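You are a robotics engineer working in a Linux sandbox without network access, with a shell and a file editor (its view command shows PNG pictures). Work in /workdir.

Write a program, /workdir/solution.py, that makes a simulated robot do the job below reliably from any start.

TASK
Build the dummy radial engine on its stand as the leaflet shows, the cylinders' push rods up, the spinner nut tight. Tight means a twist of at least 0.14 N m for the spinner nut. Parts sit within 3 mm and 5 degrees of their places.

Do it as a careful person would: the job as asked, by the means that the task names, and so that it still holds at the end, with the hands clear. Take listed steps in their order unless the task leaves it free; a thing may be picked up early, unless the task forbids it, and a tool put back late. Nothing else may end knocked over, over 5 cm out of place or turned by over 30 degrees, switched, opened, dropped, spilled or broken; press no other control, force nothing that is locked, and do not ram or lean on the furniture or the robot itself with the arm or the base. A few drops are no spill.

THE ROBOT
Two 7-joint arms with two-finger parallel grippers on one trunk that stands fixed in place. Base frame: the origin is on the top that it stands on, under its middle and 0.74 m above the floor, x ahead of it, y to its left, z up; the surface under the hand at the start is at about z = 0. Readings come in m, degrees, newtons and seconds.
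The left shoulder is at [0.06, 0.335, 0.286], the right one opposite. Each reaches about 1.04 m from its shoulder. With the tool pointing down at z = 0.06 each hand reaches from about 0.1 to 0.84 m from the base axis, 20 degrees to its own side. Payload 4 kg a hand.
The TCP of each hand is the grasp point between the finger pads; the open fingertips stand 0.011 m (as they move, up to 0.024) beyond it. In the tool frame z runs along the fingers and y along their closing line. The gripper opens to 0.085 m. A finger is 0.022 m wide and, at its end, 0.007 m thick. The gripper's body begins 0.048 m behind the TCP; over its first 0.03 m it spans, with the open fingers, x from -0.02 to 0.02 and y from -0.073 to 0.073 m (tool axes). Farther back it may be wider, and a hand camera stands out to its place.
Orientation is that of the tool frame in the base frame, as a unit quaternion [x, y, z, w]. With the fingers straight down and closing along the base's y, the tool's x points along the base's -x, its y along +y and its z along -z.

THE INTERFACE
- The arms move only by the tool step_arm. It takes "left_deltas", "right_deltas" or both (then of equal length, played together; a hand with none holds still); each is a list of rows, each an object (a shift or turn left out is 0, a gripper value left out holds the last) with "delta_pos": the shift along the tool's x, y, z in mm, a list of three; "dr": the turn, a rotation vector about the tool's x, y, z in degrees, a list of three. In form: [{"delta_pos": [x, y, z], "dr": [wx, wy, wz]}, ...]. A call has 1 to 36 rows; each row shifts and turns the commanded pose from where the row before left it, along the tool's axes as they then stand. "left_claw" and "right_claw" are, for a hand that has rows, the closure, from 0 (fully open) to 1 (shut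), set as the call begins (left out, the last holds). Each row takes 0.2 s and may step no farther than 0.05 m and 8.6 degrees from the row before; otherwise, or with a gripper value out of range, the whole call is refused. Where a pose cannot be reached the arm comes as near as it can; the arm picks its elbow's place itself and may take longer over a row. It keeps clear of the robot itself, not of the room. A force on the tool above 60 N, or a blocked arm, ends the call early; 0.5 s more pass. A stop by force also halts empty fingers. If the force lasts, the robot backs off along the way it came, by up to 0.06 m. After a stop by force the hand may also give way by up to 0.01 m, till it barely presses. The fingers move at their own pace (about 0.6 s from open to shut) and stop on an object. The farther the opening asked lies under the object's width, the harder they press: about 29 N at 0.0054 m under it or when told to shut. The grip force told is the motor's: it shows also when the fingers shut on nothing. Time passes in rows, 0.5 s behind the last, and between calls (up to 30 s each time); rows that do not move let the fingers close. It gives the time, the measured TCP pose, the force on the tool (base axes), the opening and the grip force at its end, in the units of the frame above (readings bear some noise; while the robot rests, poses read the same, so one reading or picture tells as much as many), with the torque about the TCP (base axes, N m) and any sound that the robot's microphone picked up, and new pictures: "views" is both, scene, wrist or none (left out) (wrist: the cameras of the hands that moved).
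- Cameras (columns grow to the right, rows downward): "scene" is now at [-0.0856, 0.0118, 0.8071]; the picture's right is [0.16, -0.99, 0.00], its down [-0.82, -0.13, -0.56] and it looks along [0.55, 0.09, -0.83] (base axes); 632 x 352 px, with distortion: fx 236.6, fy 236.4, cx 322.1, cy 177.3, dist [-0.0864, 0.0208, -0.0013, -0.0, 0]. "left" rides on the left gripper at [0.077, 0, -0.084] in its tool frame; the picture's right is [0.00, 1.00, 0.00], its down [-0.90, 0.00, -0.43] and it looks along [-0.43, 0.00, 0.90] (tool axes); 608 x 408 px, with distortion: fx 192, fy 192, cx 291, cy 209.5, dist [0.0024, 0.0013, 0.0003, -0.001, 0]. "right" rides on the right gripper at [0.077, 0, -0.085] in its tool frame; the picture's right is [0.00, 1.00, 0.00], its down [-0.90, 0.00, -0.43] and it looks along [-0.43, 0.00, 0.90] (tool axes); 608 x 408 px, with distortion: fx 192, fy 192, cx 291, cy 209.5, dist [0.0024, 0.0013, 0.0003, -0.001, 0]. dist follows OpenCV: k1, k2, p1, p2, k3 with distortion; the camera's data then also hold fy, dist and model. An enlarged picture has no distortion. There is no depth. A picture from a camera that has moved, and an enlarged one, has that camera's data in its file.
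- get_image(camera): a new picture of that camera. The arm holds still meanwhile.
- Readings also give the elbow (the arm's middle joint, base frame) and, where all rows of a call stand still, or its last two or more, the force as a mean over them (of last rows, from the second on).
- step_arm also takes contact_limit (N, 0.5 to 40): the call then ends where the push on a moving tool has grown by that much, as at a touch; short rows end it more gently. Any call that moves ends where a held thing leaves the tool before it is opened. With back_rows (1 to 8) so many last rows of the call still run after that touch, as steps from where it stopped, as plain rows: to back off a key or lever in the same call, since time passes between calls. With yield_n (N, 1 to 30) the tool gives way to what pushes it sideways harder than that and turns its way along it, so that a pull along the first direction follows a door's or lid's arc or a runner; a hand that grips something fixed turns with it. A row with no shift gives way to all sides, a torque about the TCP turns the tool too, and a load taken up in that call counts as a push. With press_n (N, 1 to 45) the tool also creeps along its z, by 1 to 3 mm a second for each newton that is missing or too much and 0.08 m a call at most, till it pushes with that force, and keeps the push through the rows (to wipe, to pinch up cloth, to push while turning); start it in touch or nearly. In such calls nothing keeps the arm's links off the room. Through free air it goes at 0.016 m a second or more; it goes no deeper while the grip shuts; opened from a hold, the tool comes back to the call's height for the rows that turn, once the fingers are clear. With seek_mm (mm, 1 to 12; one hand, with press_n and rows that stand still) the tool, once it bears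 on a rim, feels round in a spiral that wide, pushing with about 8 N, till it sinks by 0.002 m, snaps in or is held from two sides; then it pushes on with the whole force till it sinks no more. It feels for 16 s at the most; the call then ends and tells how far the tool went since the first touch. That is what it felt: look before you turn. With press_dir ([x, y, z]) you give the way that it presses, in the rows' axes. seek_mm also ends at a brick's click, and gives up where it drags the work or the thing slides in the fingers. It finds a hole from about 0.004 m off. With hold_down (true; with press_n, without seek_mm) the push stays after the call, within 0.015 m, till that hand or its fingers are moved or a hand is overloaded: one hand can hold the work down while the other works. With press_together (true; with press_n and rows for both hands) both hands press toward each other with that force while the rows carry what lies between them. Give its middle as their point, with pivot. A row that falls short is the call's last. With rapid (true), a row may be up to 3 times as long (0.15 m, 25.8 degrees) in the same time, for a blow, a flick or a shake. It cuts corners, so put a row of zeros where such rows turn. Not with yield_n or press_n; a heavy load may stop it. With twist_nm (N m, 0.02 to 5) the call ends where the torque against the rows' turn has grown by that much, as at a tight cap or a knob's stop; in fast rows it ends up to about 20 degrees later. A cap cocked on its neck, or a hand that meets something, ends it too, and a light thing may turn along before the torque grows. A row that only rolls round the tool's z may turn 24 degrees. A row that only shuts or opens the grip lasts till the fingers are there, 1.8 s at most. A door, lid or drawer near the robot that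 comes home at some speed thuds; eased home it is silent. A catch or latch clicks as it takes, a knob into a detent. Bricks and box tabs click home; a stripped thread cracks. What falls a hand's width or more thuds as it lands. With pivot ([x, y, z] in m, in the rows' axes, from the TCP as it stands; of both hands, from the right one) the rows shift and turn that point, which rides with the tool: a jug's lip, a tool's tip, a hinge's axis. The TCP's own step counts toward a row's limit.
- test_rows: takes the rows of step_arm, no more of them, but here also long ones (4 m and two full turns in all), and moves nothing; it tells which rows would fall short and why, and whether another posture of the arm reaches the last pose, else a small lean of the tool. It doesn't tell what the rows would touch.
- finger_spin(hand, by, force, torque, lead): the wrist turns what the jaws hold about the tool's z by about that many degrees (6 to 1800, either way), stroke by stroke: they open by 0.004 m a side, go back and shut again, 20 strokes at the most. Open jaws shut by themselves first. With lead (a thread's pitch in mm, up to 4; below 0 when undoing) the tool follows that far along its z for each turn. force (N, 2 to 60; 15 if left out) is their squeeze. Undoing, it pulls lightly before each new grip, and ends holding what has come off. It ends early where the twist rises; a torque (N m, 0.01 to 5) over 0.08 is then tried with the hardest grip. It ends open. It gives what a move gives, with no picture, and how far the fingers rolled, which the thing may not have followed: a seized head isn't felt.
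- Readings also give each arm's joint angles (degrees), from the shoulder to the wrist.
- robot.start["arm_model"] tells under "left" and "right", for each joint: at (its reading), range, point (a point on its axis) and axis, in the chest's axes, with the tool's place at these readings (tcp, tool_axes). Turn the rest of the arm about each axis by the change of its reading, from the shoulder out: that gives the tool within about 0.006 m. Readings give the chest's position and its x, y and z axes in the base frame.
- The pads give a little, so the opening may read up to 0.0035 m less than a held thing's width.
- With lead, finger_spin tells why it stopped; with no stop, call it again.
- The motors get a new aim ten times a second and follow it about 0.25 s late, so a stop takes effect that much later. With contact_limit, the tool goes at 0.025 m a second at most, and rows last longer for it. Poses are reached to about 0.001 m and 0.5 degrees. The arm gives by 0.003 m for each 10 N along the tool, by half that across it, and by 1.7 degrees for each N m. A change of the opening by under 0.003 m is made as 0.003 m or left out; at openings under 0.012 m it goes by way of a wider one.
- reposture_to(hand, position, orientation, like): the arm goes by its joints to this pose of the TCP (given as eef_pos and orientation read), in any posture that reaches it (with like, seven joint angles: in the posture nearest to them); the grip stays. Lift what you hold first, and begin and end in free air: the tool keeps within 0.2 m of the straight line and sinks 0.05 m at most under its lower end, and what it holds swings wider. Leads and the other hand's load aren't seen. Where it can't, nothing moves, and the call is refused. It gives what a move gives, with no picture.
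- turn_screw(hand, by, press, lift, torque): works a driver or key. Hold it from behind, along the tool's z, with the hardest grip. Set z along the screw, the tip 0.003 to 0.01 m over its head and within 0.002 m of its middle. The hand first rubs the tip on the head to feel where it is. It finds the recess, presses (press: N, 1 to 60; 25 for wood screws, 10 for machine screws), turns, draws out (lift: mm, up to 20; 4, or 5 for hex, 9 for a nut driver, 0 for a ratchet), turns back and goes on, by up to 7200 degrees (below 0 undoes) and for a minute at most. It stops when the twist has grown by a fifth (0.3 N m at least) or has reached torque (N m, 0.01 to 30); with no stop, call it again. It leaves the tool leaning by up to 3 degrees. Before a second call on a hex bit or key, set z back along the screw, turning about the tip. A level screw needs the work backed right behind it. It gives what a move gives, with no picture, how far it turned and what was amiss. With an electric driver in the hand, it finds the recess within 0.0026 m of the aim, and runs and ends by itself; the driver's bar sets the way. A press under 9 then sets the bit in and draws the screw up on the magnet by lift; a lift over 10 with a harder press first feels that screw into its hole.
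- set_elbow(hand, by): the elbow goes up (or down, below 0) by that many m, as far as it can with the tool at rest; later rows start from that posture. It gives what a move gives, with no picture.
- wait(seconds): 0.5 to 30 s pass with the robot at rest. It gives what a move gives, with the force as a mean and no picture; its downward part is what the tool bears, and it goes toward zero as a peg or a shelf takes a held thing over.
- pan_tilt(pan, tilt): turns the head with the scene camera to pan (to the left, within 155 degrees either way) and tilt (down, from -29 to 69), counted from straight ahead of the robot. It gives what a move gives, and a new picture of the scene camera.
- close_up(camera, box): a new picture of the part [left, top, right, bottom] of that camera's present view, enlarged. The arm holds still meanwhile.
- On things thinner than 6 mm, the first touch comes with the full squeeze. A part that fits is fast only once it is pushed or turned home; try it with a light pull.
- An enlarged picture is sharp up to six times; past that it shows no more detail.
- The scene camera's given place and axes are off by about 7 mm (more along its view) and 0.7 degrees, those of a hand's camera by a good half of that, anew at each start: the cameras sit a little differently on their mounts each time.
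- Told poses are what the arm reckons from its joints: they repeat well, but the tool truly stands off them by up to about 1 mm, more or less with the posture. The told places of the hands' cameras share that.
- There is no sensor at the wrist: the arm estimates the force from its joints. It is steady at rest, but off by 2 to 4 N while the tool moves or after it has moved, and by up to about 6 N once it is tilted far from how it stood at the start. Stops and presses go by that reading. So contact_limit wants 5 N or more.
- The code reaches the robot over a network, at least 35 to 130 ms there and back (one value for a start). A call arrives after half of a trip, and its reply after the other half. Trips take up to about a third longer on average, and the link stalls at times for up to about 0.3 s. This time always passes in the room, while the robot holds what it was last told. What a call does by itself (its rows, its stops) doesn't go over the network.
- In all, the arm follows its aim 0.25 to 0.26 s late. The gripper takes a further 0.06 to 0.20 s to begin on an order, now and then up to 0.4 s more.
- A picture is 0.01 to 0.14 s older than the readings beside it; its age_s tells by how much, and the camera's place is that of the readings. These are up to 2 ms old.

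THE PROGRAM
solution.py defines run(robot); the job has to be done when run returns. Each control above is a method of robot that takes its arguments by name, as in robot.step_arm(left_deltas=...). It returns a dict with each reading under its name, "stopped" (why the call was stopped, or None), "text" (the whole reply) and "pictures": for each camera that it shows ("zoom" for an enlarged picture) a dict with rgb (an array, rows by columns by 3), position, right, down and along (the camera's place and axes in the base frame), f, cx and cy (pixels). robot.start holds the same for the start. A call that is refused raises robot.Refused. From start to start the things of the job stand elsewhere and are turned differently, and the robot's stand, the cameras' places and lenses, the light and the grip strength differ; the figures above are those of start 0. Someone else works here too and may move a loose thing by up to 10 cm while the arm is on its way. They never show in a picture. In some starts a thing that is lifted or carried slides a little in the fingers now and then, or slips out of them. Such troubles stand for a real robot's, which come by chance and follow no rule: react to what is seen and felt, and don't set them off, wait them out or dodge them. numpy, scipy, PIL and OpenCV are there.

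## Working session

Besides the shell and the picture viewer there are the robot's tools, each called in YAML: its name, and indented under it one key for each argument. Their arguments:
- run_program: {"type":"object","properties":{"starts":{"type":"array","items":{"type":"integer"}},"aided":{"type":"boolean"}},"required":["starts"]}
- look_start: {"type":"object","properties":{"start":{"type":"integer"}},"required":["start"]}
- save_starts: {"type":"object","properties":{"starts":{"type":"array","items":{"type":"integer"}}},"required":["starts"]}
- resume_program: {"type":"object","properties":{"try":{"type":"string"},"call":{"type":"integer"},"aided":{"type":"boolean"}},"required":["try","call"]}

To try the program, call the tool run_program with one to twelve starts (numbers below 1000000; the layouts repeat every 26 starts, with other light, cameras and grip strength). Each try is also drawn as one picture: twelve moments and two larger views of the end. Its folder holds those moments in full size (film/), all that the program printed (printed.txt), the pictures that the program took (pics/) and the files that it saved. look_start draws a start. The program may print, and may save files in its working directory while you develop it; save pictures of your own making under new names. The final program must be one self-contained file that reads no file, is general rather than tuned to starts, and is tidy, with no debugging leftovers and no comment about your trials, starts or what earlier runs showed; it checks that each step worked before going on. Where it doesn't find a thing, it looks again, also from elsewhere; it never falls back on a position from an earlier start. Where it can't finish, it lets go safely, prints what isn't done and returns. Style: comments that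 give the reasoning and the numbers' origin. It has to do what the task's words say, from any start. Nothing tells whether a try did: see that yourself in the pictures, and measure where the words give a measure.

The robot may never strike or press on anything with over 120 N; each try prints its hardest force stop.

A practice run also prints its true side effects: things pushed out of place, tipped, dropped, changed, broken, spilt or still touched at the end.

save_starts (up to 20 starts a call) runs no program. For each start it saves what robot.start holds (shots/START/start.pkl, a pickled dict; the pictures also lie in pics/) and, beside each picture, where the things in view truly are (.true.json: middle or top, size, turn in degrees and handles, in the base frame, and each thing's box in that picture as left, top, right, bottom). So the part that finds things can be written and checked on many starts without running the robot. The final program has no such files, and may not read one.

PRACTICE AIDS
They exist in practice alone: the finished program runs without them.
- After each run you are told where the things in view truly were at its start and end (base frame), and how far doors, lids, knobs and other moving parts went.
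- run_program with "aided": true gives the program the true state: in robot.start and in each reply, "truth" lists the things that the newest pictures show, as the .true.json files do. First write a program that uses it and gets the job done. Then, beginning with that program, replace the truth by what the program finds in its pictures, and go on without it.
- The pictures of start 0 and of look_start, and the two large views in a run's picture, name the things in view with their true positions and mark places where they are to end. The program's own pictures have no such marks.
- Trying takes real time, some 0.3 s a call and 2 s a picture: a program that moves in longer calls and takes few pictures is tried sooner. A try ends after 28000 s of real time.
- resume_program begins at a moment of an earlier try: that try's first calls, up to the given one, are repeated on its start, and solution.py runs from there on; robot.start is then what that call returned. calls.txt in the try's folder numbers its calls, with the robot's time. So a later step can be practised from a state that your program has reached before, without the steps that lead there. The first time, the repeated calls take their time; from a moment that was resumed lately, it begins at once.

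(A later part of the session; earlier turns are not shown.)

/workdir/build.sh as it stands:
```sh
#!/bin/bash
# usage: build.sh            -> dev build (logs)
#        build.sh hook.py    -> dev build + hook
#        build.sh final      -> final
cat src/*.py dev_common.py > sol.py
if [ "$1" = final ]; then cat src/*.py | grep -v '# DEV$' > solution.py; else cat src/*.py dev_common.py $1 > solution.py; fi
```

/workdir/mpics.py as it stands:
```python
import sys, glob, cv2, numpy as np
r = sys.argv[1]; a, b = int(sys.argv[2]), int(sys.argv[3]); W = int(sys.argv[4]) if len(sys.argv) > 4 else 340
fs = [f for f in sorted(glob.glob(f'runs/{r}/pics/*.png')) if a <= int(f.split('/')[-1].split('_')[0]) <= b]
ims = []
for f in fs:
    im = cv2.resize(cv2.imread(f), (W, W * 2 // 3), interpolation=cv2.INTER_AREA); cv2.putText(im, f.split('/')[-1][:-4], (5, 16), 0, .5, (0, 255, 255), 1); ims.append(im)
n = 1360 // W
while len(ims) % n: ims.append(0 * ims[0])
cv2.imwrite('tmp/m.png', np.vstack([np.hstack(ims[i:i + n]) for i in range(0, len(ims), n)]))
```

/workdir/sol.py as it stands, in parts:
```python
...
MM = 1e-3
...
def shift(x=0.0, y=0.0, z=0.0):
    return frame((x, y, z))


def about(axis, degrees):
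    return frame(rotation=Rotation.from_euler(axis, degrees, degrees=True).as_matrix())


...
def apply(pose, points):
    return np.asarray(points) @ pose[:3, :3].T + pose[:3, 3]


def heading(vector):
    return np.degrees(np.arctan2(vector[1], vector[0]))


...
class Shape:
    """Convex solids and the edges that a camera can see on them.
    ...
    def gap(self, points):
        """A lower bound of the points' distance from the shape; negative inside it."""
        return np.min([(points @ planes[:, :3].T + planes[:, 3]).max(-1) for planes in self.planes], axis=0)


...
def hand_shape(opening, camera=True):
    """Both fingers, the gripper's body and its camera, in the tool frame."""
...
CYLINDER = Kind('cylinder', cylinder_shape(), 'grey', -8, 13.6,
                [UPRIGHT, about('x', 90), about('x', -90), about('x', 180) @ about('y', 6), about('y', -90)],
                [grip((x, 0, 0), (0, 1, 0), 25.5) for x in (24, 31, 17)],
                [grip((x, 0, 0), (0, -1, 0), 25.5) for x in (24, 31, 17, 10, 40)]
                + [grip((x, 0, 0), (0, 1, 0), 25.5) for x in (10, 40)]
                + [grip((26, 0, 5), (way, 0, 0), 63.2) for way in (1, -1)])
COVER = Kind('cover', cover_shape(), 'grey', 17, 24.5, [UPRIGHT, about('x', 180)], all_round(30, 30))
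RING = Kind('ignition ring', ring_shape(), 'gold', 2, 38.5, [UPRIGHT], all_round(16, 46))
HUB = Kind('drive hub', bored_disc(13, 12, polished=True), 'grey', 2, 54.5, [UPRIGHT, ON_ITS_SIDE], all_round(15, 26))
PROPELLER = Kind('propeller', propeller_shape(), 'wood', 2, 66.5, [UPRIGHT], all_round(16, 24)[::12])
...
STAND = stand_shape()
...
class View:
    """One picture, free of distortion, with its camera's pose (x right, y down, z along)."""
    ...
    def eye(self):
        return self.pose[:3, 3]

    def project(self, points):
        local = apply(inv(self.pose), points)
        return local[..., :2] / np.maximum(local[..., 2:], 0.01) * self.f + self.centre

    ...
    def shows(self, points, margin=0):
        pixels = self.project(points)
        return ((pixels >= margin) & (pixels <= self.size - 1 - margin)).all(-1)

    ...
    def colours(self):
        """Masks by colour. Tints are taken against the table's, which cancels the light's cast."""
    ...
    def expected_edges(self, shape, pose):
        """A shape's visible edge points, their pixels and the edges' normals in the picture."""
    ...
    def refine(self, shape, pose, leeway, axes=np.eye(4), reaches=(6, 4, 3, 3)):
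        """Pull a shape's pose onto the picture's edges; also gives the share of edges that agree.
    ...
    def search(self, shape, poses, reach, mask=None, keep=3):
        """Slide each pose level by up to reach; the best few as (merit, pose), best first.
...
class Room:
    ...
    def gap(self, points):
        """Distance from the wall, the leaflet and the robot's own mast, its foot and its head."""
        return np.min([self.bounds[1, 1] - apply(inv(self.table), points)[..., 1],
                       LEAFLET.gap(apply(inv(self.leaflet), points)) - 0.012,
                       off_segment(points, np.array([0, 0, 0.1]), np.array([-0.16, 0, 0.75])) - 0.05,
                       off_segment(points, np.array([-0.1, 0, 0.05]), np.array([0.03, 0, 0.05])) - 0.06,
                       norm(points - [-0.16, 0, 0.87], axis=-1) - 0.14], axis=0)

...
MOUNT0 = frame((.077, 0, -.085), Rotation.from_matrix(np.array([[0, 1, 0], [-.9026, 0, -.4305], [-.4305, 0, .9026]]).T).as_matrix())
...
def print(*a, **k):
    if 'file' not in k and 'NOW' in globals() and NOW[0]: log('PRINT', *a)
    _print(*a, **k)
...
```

View /workdir/tmp/m.png

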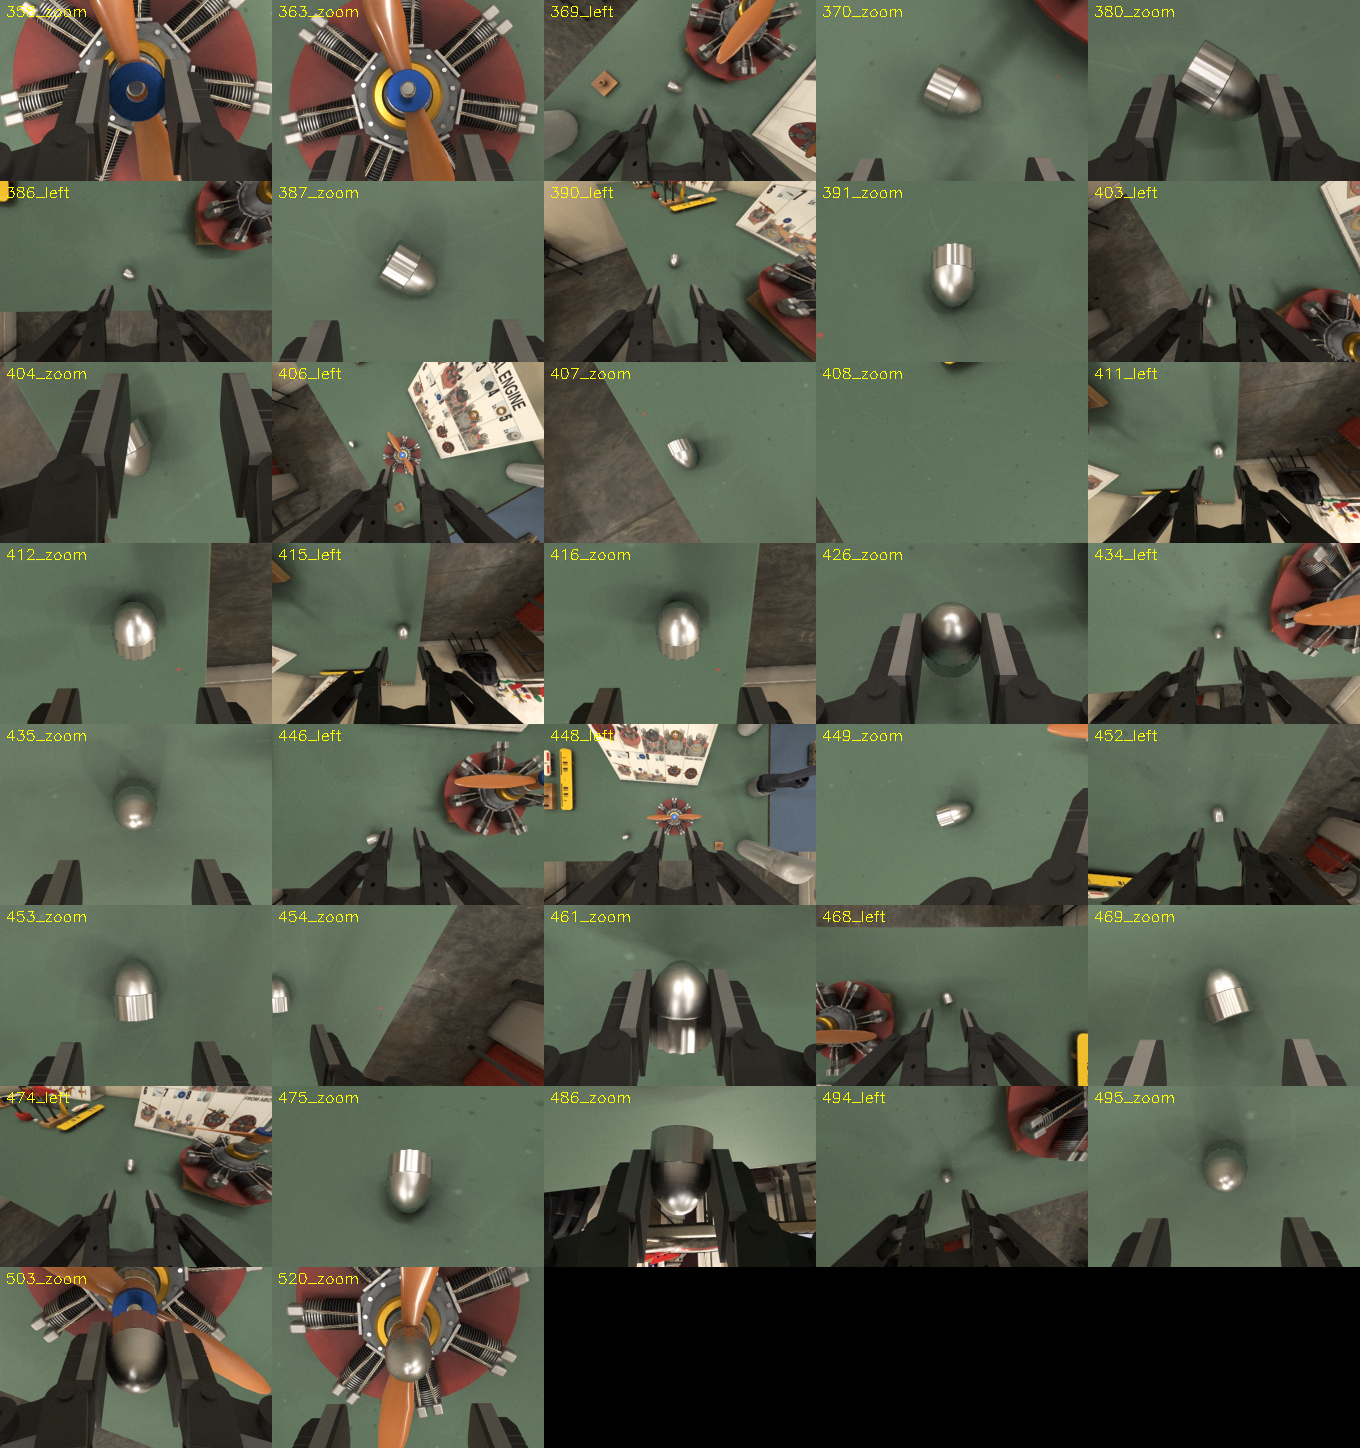

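```bash
cd /workdir && cat runs/037_start328/pics/448_left.json | head -c 700; echo; cat > t_pyaw.py <<'EOF'
import sys, glob, json, cv2, numpy as np
import sol; from sol import *
def load(f):
    j = json.load(open(f[:-4] + '.json')); j['rgb'] = cv2.imread(f)[..., ::-1]
    return View(j)
if __name__ == '__main__':
    r, x, y, a, b = sys.argv[1], *map(float, sys.argv[2:6])
    for f in sorted(glob.glob(f'runs/{r}/pics/*.png')):
        if not a <= int(f.split('/')[-1].split('_')[0]) <= b: continue
        v = load(f); seat = shift(x, y, .043 + PROPELLER.seat)
        if not v.shows(seat[:3, 3]): continue
        found = v.search(PROPELLER.shape, [seat @ about('z', t) for t in range(-90, 90)], .012, v.colours['wood'], keep=1)
        if found: print(f[-14:], round(found[0][0], 2), round(heading(found[0][1][:3, 0])), ((found[0][1] - seat)[:3, 3] / MM).round(1))
EOF
python t_pyaw.py 037_start328 .45 .157 330 530; echo; python t_pyaw.py 037_start335 .4 .157 370 510;  ls runs/037_start326/pics | grep png | tr '\n' ' '; cat runs/037_start326/calls.txt | head -130 | awk '{printf "%s:%s:%s  ", $1, $2, substr($4,1,4)} END {print ""}'
```

```text
{"position": [0.4497, 0.1525, 0.4801], "right": [-1.0, -0.0021, 0.0001], "down": [-0.0021, 1.0, 0.0109], "along": [-0.0001, 0.0109, -1.0], "f": 192.0, "cx": 291.0, "cy": 209.5, "fy": 192.0, "dist": [0.0024, 0.0013, 0.0003, -0.001, 0], "model": "radial", "age_s": 0.041}
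s/337_zoom.png 0.73 6 [14.9 -2.1 -0. ]
s/342_left.png 1.31 1 [ 0.  0. -0.]
s/343_zoom.png 1.36 1 [-0.   0.7  0. ]
s/358_zoom.png 1.03 2 [ 1.5  0.3 -0. ]
s/363_zoom.png 1.3 1 [-0.5  0.9 -0. ]
s/406_left.png 1.23 1 [ 1.6 -0.9 -0. ]
s/446_left.png 1.2 0 [-1.3 -3.5  0. ]
s/448_left.png 1.31 1 [ 0.  -1.9 -0. ]
s/474_left.png 0.87 -7 [-11.5 -13.8   0. ]
s/503_zoom.png 0.89 -7 [-2.   0.7 -0. ]
s/520_zoom.png 1.07 -8 [ 0.  0. -0.]

s/373_left.png 1.27 0 [-1.1  1.  -0. ]
s/374_zoom.png 1.36 1 [-0.   0.7 -0. ]
s/390_zoom.png 0.68 3 [ 2.6 -1.6 -0. ]
s/395_zoom.png 1.21 0 [ 2.5 -3.5 -0. ]
s/401_left.png 1.18 26 [-11.5 -22.9   0. ]
s/434_left.png 0.94 -32 [ 7.2  0.9 -0. ]
s/456_left.png 1.11 -32 [ 9.8 -0.8  0. ]
s/461_left.png 0.86 -45 [16.8 10.7  0. ]
s/490_zoom.png 0.54 -32 [ 2.8  3.2 -0. ]
s/507_zoom.png 1.11 -31 [ 2.4 -2.3 -0. ]
000_left.png 000_right.png 000_scene.png 001_scene.png 002_scene.png 006_zoom.png 009_zoom.png 012_zoom.png 015_zoom.png 017_zoom.png 020_zoom.png 022_left.png 025_left.png 026_zoom.png 027_zoom.png 028_zoom.png 029_zoom.png 030_zoom.png 032_zoom.png 033_zoom.png 034_zoom.png 035_zoom.png 039_left.png 040_zoom.png 043_left.png 044_zoom.png 047_left.png 048_zoom.png 049_zoom.png 050_zoom.png 053_scene.png 054_zoom.png 055_scene.png 056_zoom.png 057_zoom.png 058_zoom.png 061_left.png 062_zoom.png 068_left.png 069_zoom.png 081_left.png 085_left.png 086_zoom.png 087_zoom.png 092_left.png 093_zoom.png 102_zoom.png 111_zoom.png 117_left.png 118_zoom.png 119_zoom.png 125_left.png 126_zoom.png 134_zoom.png 144_zoom.png 149_left.png 150_zoom.png 158_zoom.png 167_zoom.png 172_left.png 173_zoom.png 182_left.png 183_zoom.png 184_zoom.png 187_left.png 188_zoom.png 197_zoom.png 206_zoom.png 210_left.png 211_zoom.png 214_left.png 215_zoom.png 224_zoom.png 233_zoom.png 238_left.png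 239_zoom.png 247_zoom.png 256_zoom.png 260_left.png 261_zoom.png 269_zoom.png 279_zoom.png 285_left.png 286_zoom.png 294_zoom.png 299_zoom.png 304_left.png 305_zoom.png 313_zoom.png 318_zoom.png 323_left.png 324_zoom.png 327_left.png 328_zoom.png 331_left.png 332_zoom.png 340_zoom.png 347_zoom.png 351_left.png 352_zoom.png 361_zoom.png 368_left.png 369_zoom.png 376_left.png 377_zoom.png 384_zoom.png 389_zoom.png 393_left.png 395_scene.png 396_zoom.png 397_scene.png 398_zoom.png 399_zoom.png 401_left.png 403_left.png 404_zoom.png 405_zoom.png 407_left.png 409_left.png 413_left.png 414_zoom.png 415_zoom.png 416_zoom.png 417_zoom.png 1:1.8:pan_  2:3.8:pan_  3:8.9:repo  4:13.3:repo  5:13.3:clos  6:23.0:repo  7:23.0:clos  8:29.9:repo  9:29.9:clos  10:43.1:repo  11:43.2:clos  12:47.0:repo  13:47.1:clos  14:50.0:repo  15:50.0:clos  16:53.9:repo  17:54.0:get_  18:55.3:repo  19:55.4:get_  20:55.6:clos  21:57.1:clos  22:57.7:clos  23:58.6:clos  24:60.9:clos  25:61.4:clos  26:62.8:clos  27:63.4:clos  28:64.1:clos  29:68.7:repo  30:71.3:repo  31:71.4:get_  32:71.6:clos  33:75.0:repo  34:75.1:get_  35:75.3:clos  36:81.1:repo  37:81.2:get_  38:81.3:clos  39:82.1:clos  40:82.8:clos  41:86.3:repo  42:87.6:pan_  43:87.7:clos  44:87.9:get_  45:88.0:clos  46:88.2:clos  47:88.4:clos  48:93.7:repo  49:93.8:get_  50:94.0:clos  51:97.9:repo  52:109.1:repo  53:111.4:repo  54:112.6:step  55:112.7:get_  56:112.8:clos  57:114.9:step  58:117.2:step  59:118.8:step  60:121.4:wait  61:122.6:step  62:124.1:step  63:129.4:repo  64:133.9:repo  65:134.0:get_  66:138.7:repo  67:143.2:repo  68:143.2:get_  69:143.4:clos  70:144.6:clos  71:147.9:repo  72:153.9:repo  73:154.8:step  74:154.9:get_  75:155.1:clos  76:156.8:step  77:159.2:step  78:160.4:step  79:161.7:step  80:164.2:repo  81:166.0:step  82:166.0:clos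  83:167.2:step  84:167.9:step  85:168.7:step  86:169.5:step  87:170.6:step  88:171.4:step  89:172.8:step  90:174.2:step  91:174.2:clos  92:175.5:step  93:177.0:repo  94:182.6:repo  95:184.0:repo  96:184.0:get_  97:184.2:clos  98:185.4:clos  99:188.7:repo  100:191.5:repo  101:193.1:repo  102:194.0:step  103:194.1:get_  104:194.3:clos  105:196.1:step  106:198.5:step  107:199.5:step  108:200.8:step  109:202.4:repo  110:204.2:step  111:204.2:clos  112:205.3:step  113:206.1:step  114:206.9:step  115:207.7:step  116:208.8:step  117:209.6:step  118:211.0:step  119:212.4:step  120:212.4:clos  121:213.7:step  122:218.7:repo  123:219.6:step  124:219.7:get_  125:219.9:clos  126:221.8:step  127:224.1:step  128:225.3:step  129:226.7:step  130:228.6:repo  
```

```bash
cd /workdir && ./build.sh >/dev/null; cat > t_pov.py <<'EOF'
import sys, glob, json, cv2, numpy as np
import sol; from sol import *
from t_pyaw import load
ims = []
def go(r, x, y, ns):
    seat = shift(x, y, .043 + PROPELLER.seat); cloud = apply(seat, PROPELLER.shape.cloud)
    for n in ns:
        f = glob.glob(f'runs/{r}/pics/{n}_*.png')[0]; v = load(f); im = v.rgb[..., ::-1].copy()
        for u in v.project(cloud): cv2.circle(im, tuple(np.clip(u, -999, 999).round().astype(int)), 0, (255, 255, 0), -1)
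        tool = v.pose @ inv(MOUNT0)
        print(r[-3:], n, tool[:3, 3].round(3), 'z', tool[:3, 2].round(2), 'x', tool[:3, 0].round(2), 'gap', round(hand_shape(.04).gap(apply(inv(tool), cloud)).min() / MM))
        cv2.putText(im, f'{r[-3:]} {n}', (5, 20), 0, .7, (0, 255, 255), 2); ims.append(cv2.resize(im, (456, 306), interpolation=cv2.INTER_AREA))
go('037_start328', .45, .157, [448, 452, 461, 468, 474, 494]); go('037_start335', .4, .157, [401, 410, 421, 434, 440, 456])
cv2.imwrite('tmp/m.png', np.vstack([np.hstack(ims[i:i + 3]) for i in range(0, len(ims), 3)]))
EOF
python t_pov.py
```

```text
328 448 [0.45  0.187 0.371] z [ 0.   -0.42 -0.91] x [ 0.   -0.91  0.42] gap 211
328 452 [0.707 0.263 0.105] z [ 0.  0. -1.] x [-0.98 -0.22 -0.  ] gap 64
328 461 [0.661 0.206 0.06 ] z [-0.  0. -1.] x [-0.33  0.94  0.  ] gap 44
328 468 [0.66  0.177 0.13 ] z [ 0.    0.42 -0.91] x [-0.    0.91  0.42] gap 51
328 474 [0.61  0.336 0.092] z [ 0.32 -0.8  -0.5 ] x [ 0.19 -0.47  0.87] gap 123
328 494 [0.66  0.21  0.106] z [-0. -0. -1.] x [-0.41 -0.91  0.  ] gap 64
335 401 [0.618 0.314 0.099] z [ 0.13 -0.48 -0.87] x [-0.22  0.84 -0.5 ] gap 97
335 410 [0.626 0.227 0.058] z [ 0.22 -0.84 -0.5 ] x [ 0.12 -0.48  0.87] gap 76
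335 421 [0.631 0.21  0.105] z [ 0. -0. -1.] x [ 0.25 -0.97  0.  ] gap 72
335 434 [0.543 0.229 0.122] z [-0.35 -0.61 -0.71] x [-0.35 -0.61  0.71] gap 44
335 440 [0.61  0.142 0.104] z [ 0. -0. -1.] x [-0.69 -0.72 -0.  ] gap 36
335 456 [0.601 0.181 0.13 ] z [-0.   -0.42 -0.91] x [-0.01 -0.91  0.42] gap 51
```

View /workdir/tmp/m.png

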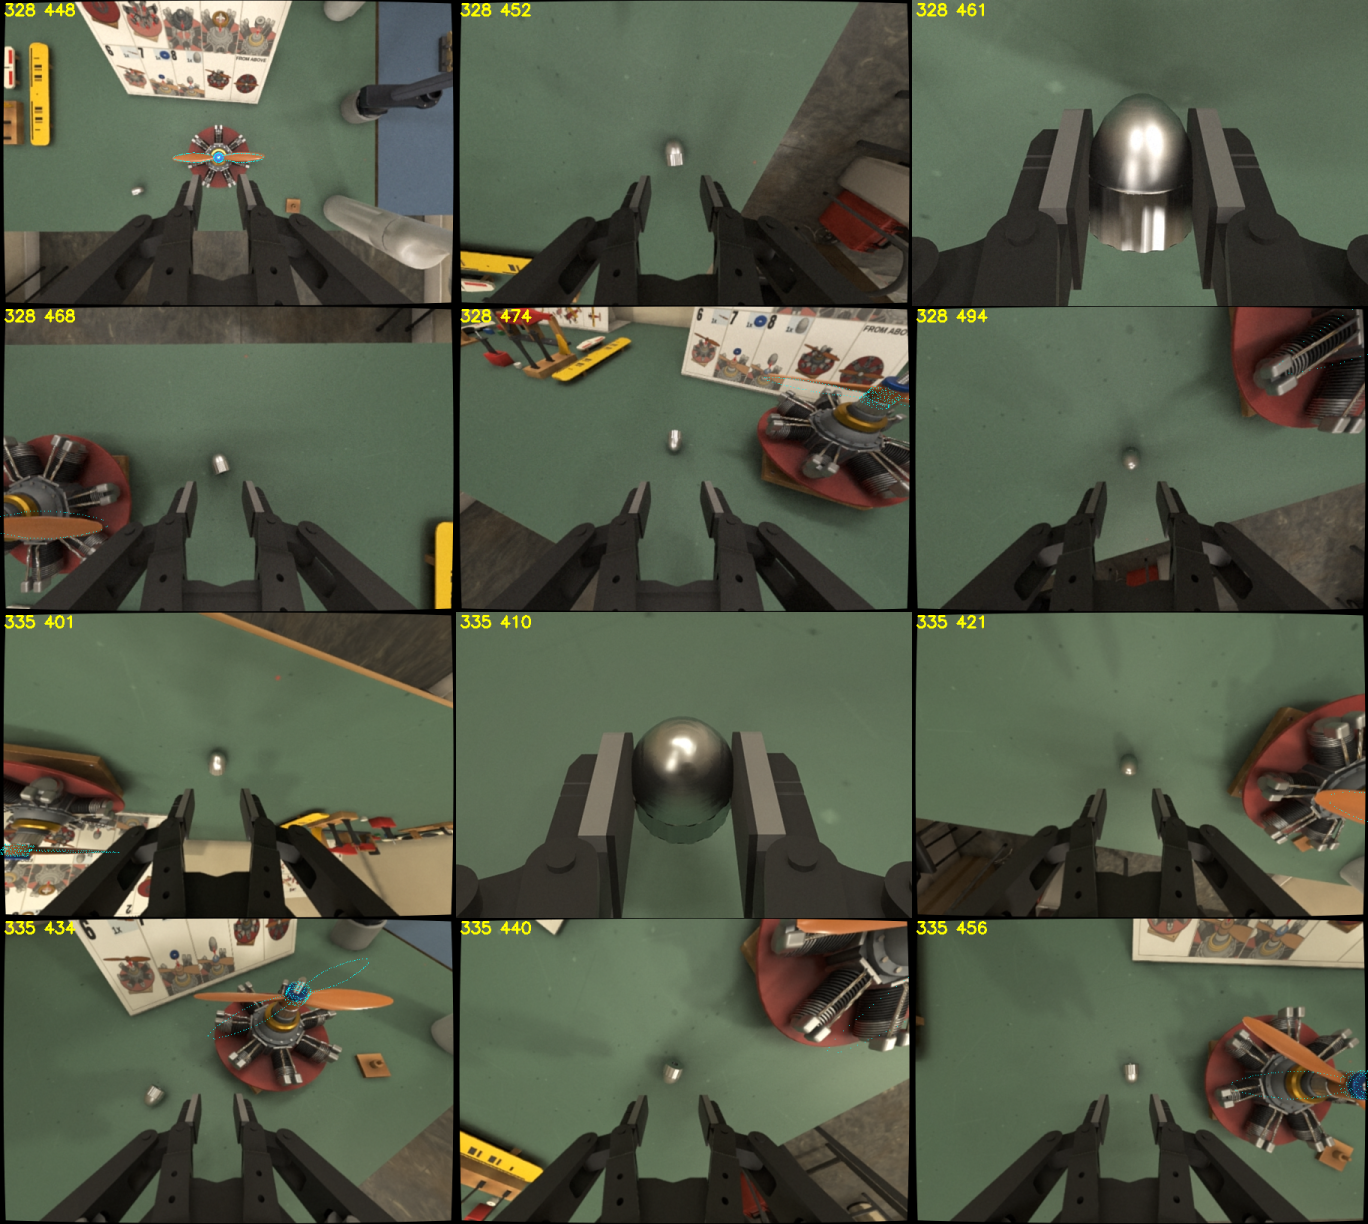

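```bash
cd /workdir && cat > solution.py <<'EOF'
def run(robot):
    s = robot.start
    print(s['t'], s['left_joint angles'], s['left_eef_pos'], s['left_orientation'], s['left_gripper_width'])
    print(s['text'][:400])
    r = robot.get_image(camera='scene')
    t = r['truth']['things'] if isinstance(r['truth'], dict) else r['truth']
    print([(x['name'], x['centre'], x['yaw']) for x in t if 'prop' in x['name'] or 'nut' in x['name']])
EOF
```

```text
(no output)
```

resume_program:
  try: "037_start328"
  call: 409
  aided: true

```text
start 328: the program ran to its end; ended at 685 s after 1 calls; force stops 0; side effects: radial nut on the floor; picture: runs/038_start328/film.png
truly, at the start (base frame, m): finned cylinder middle [0.686, 0.154, 0.015], turned 74.0 degrees; finned cylinder middle [0.573, 0.264, 0.015], turned -14.0 degrees; finned cylinder middle [0.521, 0.057, 0.015], turned 21.0 degrees; finned cylinder middle [0.76, 0.115, 0.015], turned -76.0 degrees; finned cylinder middle [0.609, 0.06, 0.015], turned 167.0 degrees; finned cylinder middle [0.915, 0.3, 0.015], turned 26.0 degrees; finned cylinder middle [0.757, 0.234, 0.015], turned 83.0 degrees; crankcase cover middle [0.218, 0.082, 0.015], turned 159.0 degrees; ignition ring middle [0.329, 0.048, 0.005], turned 32.0 degrees; drive hub middle [0.056, 0.235, 0.006], turned 139.0 degrees; wooden propeller middle [0.495, 0.334, 0.006], turned -12.0 degrees; propeller washer middle [0.207, 0.318, 0.016], turned 176.0 degrees; spinner nut middle [0.3, 0.182, 0.013], turned -88.0 degrees; leaflet middle [0.525, -0.128, 0.133], turned 175.0 degrees
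truly, at the end (base frame, m): finned cylinder middle [0.475, 0.21, 0.059], turned 64.0 degrees; finned cylinder middle [0.495, 0.121, 0.059], turned -39.0 degrees; finned cylinder middle [0.507, 0.17, 0.059], turned 13.0 degrees; finned cylinder middle [0.45, 0.099, 0.059], turned -90.0 degrees; finned cylinder middle [0.393, 0.17, 0.059], turned 167.0 degrees; finned cylinder middle [0.404, 0.121, 0.059], turned -142.0 degrees; finned cylinder middle [0.424, 0.21, 0.059], turned 116.0 degrees; crankcase cover middle [0.45, 0.157, 0.083], turned 163.0 degrees; ignition ring middle [0.45, 0.157, 0.087], turned 32.0 degrees; wooden propeller middle [0.45, 0.157, 0.116], turned 0.0 degrees; propeller washer middle [0.45, 0.157, 0.124], turned -180.0 degrees; spinner nut middle [0.194, 0.984, -0.727], turned -144.0 degrees; leaflet middle [0.525, -0.128, 0.133], turned 175.0 degrees; long wing middle [1.018, -0.043, 0.017], turned 180.0 degrees; wing rest middle [1.018, -0.043, 0.007], turned 180.0 degrees; wing strut middle [1.12, 0.095, 0.05], turned -180.0 degrees
685.1 [7.2, 57.0, 3.4, 51.3, -2.9, 71.8, 156.0] [0.7079, 0.2621, 0.1067] [-0.17, 0.985, 0.001, 0.0] 0.0
t: 685.1
left_eef_pos: [0.7079, 0.2621, 0.1067]
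left_orientation: [-0.17, 0.985, 0.001, 0.0]
left_ft_force: [0.1, -1.4, -0.1]
left_ft_torque: [0.17, -0.02, -0.3]
left_gripper_width: 0.0
left_gripper_force: 31.9
left_joint angles: [7.2, 57.0, 3.4, 51.3, -2.9, 71.8, 156.0]
left_elbow: [0.4111, 0.2911, 0.515]
right_eef_pos: [0.6652, -0.3282, 0.6005]
right_orientation: [0.312, 0.757, 0.219, 0.531]
rig
[('wooden propeller', [0.45, 0.157, 0.116], 0.0), ('propeller washer', [0.45, 0.157, 0.124], -180.0), ('spinner nut', [0.194, 0.984, -0.727], -144.0)]
```

resume_program:
  try: "037_start328"
  call: 410
  aided: true

```text
start 328: the program ran to its end; ended at 700 s after 1 calls; force stops 0; side effects: radial nut on the floor; picture: runs/039_start328/film.png
truly, at the start (base frame, m): finned cylinder middle [0.686, 0.154, 0.015], turned 74.0 degrees; finned cylinder middle [0.573, 0.264, 0.015], turned -14.0 degrees; finned cylinder middle [0.521, 0.057, 0.015], turned 21.0 degrees; finned cylinder middle [0.76, 0.115, 0.015], turned -76.0 degrees; finned cylinder middle [0.609, 0.06, 0.015], turned 167.0 degrees; finned cylinder middle [0.915, 0.3, 0.015], turned 26.0 degrees; finned cylinder middle [0.757, 0.234, 0.015], turned 83.0 degrees; crankcase cover middle [0.218, 0.082, 0.015], turned 159.0 degrees; ignition ring middle [0.329, 0.048, 0.005], turned 32.0 degrees; drive hub middle [0.056, 0.235, 0.006], turned 139.0 degrees; wooden propeller middle [0.495, 0.334, 0.006], turned -12.0 degrees; propeller washer middle [0.207, 0.318, 0.016], turned 176.0 degrees; spinner nut middle [0.3, 0.182, 0.013], turned -88.0 degrees; leaflet middle [0.525, -0.128, 0.133], turned 175.0 degrees
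truly, at the end (base frame, m): finned cylinder middle [0.475, 0.21, 0.059], turned 64.0 degrees; finned cylinder middle [0.495, 0.121, 0.059], turned -39.0 degrees; finned cylinder middle [0.507, 0.17, 0.059], turned 13.0 degrees; finned cylinder middle [0.45, 0.099, 0.059], turned -90.0 degrees; finned cylinder middle [0.393, 0.17, 0.059], turned 167.0 degrees; finned cylinder middle [0.404, 0.121, 0.059], turned -142.0 degrees; finned cylinder middle [0.424, 0.21, 0.059], turned 116.0 degrees; crankcase cover middle [0.45, 0.157, 0.083], turned 163.0 degrees; ignition ring middle [0.45, 0.157, 0.087], turned 32.0 degrees; wooden propeller middle [0.45, 0.157, 0.116], turned 0.0 degrees; propeller washer middle [0.45, 0.157, 0.124], turned -180.0 degrees; spinner nut middle [0.194, 0.984, -0.727], turned -144.0 degrees; leaflet middle [0.525, -0.128, 0.133], turned 175.0 degrees
699.6 [16.7, 50.0, 11.6, 63.0, -9.6, 67.6, -115.1] [0.6607, 0.2075, 0.126] [0.576, 0.817, 0.0, 0.001] 0.0
t: 699.6
left_eef_pos: [0.6607, 0.2075, 0.126]
left_orientation: [0.576, 0.817, 0.0, 0.001]
left_ft_force: [-0.2, -1.8, 0.3]
left_ft_torque: [0.1, 0.08, -0.16]
left_gripper_width: 0.0
left_gripper_force: 31.9
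left_joint angles: [16.7, 50.0, 11.6, 63.0, -9.6, 67.6, -115.1]
left_elbow: [0.3711, 0.2421, 0.555]
right_eef_pos: [0.6651, -0.3282, 0.6005]
right_orientation: [0.312, 0.757, 0.219, 0.531]
ri
[('wooden propeller', [0.45, 0.157, 0.116], 0.0), ('propeller washer', [0.45, 0.157, 0.124], -180.0), ('spinner nut', [0.194, 0.984, -0.727], -144.0)]
```

```bash
cd /workdir && cat > t_pov.py <<'EOF'
import sys, glob, json, cv2, numpy as np
import sol; from sol import *
from t_pyaw import load
ims = []
def go(r, x, y, ns):
    stand = shift(x, y, .043) @ about('z', -90)
    items = [(STAND, np.eye(4))] + [(CYLINDER.shape, about('z', k * 360 / 7) @ shift(32.5 * MM, 0, CYLINDER.seat)) for k in range(7)] + [(k.shape, shift(z=k.seat)) for k in (COVER, RING, HUB)]
    eng = Shape([apply(p, s) for sh, p in items for s in sh.solids], spacing=2.5 * MM)
    for n in ns:
        f = glob.glob(f'runs/{r}/pics/{n}_*.png')[0]; v = load(f); S = 2
        im = cv2.resize(v.rgb[..., ::-1], None, fx=S, fy=S, interpolation=cv2.INTER_CUBIC)
        p, share = v.refine(eng, stand, (5, 5, 5, .5, .5, .5), reaches=(10, 8, 6, 4, 3, 3))
        for u in v.project(apply(p @ about('z', 90) @ shift(z=PROPELLER.seat), PROPELLER.shape.cloud)): cv2.circle(im, tuple(np.clip((u + .5) * S, -9999, 9999).round().astype(int)), 1, (255, 255, 0), -1)
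        for u in v.expected_edges(eng, p)[1][::2]: cv2.circle(im, tuple(np.clip((u + .5) * S, -9999, 9999).round().astype(int)), 0, (0, 255, 255), -1)
        c = np.clip(v.project(apply(p, [0, 0, .05])) * S - [225, 170], 0, np.array(im.shape[1::-1]) - [450, 340]).astype(int)
        im = im[c[1]:c[1] + 340, c[0]:c[0] + 450].copy()
        cv2.putText(im, f'{r[-3:]} {n} {share:.2f}', (5, 20), 0, .7, (0, 255, 255), 2); ims.append(im)
go('037_start328', .45, .157, [446, 448, 468, 474, 434, 503])
cv2.imwrite('tmp/m.png', np.vstack([np.hstack(ims[i:i + 3]) for i in range(0, len(ims), 3)]))
EOF
python t_pov.py
```

```text
(no output)
```

View /workdir/tmp/m.png

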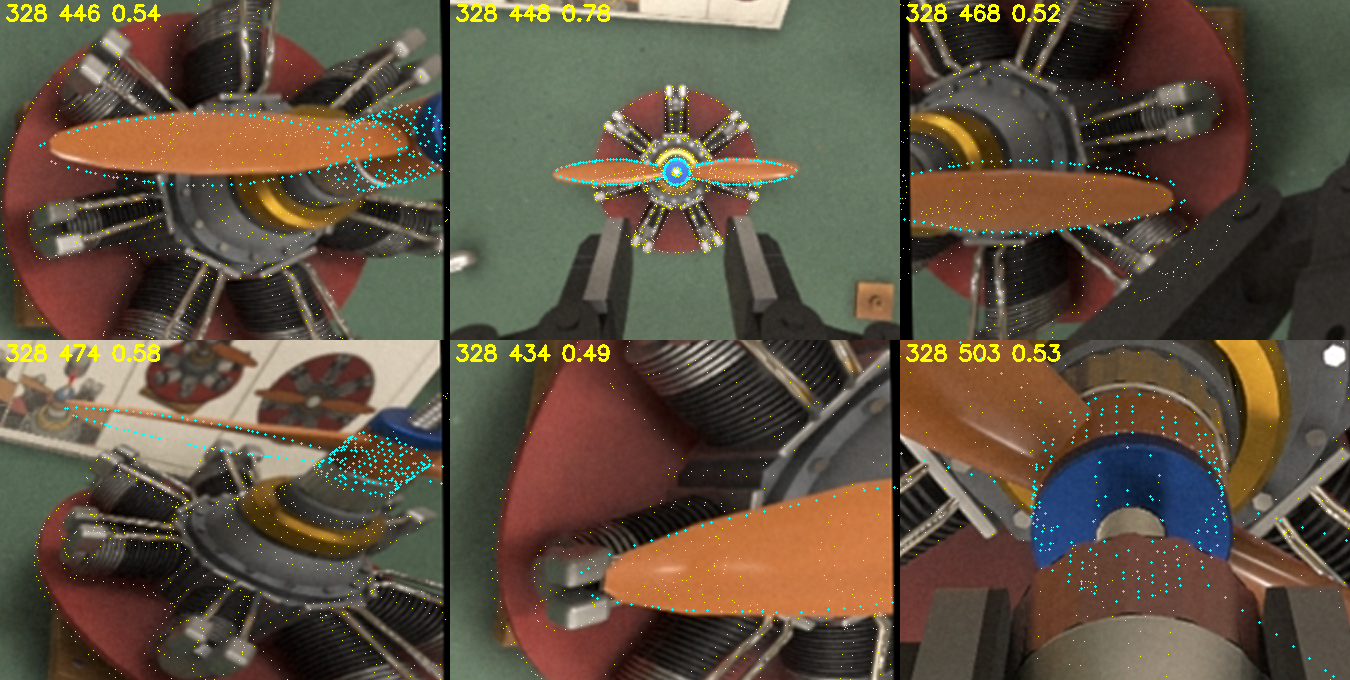

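```bash
cd /workdir; python mpics.py 037_start326 39 93 272; cp tmp/m.png tmp/m1.png; python mpics.py 037_start326 389 420 272; python - <<'EOF'
import cv2, numpy as np
cv2.imwrite('/workdir/tmp/m.png', np.vstack([cv2.imread('/workdir/tmp/m1.png'), cv2.imread('/workdir/tmp/m.png')]))
EOF
```

```text
(no output)
```

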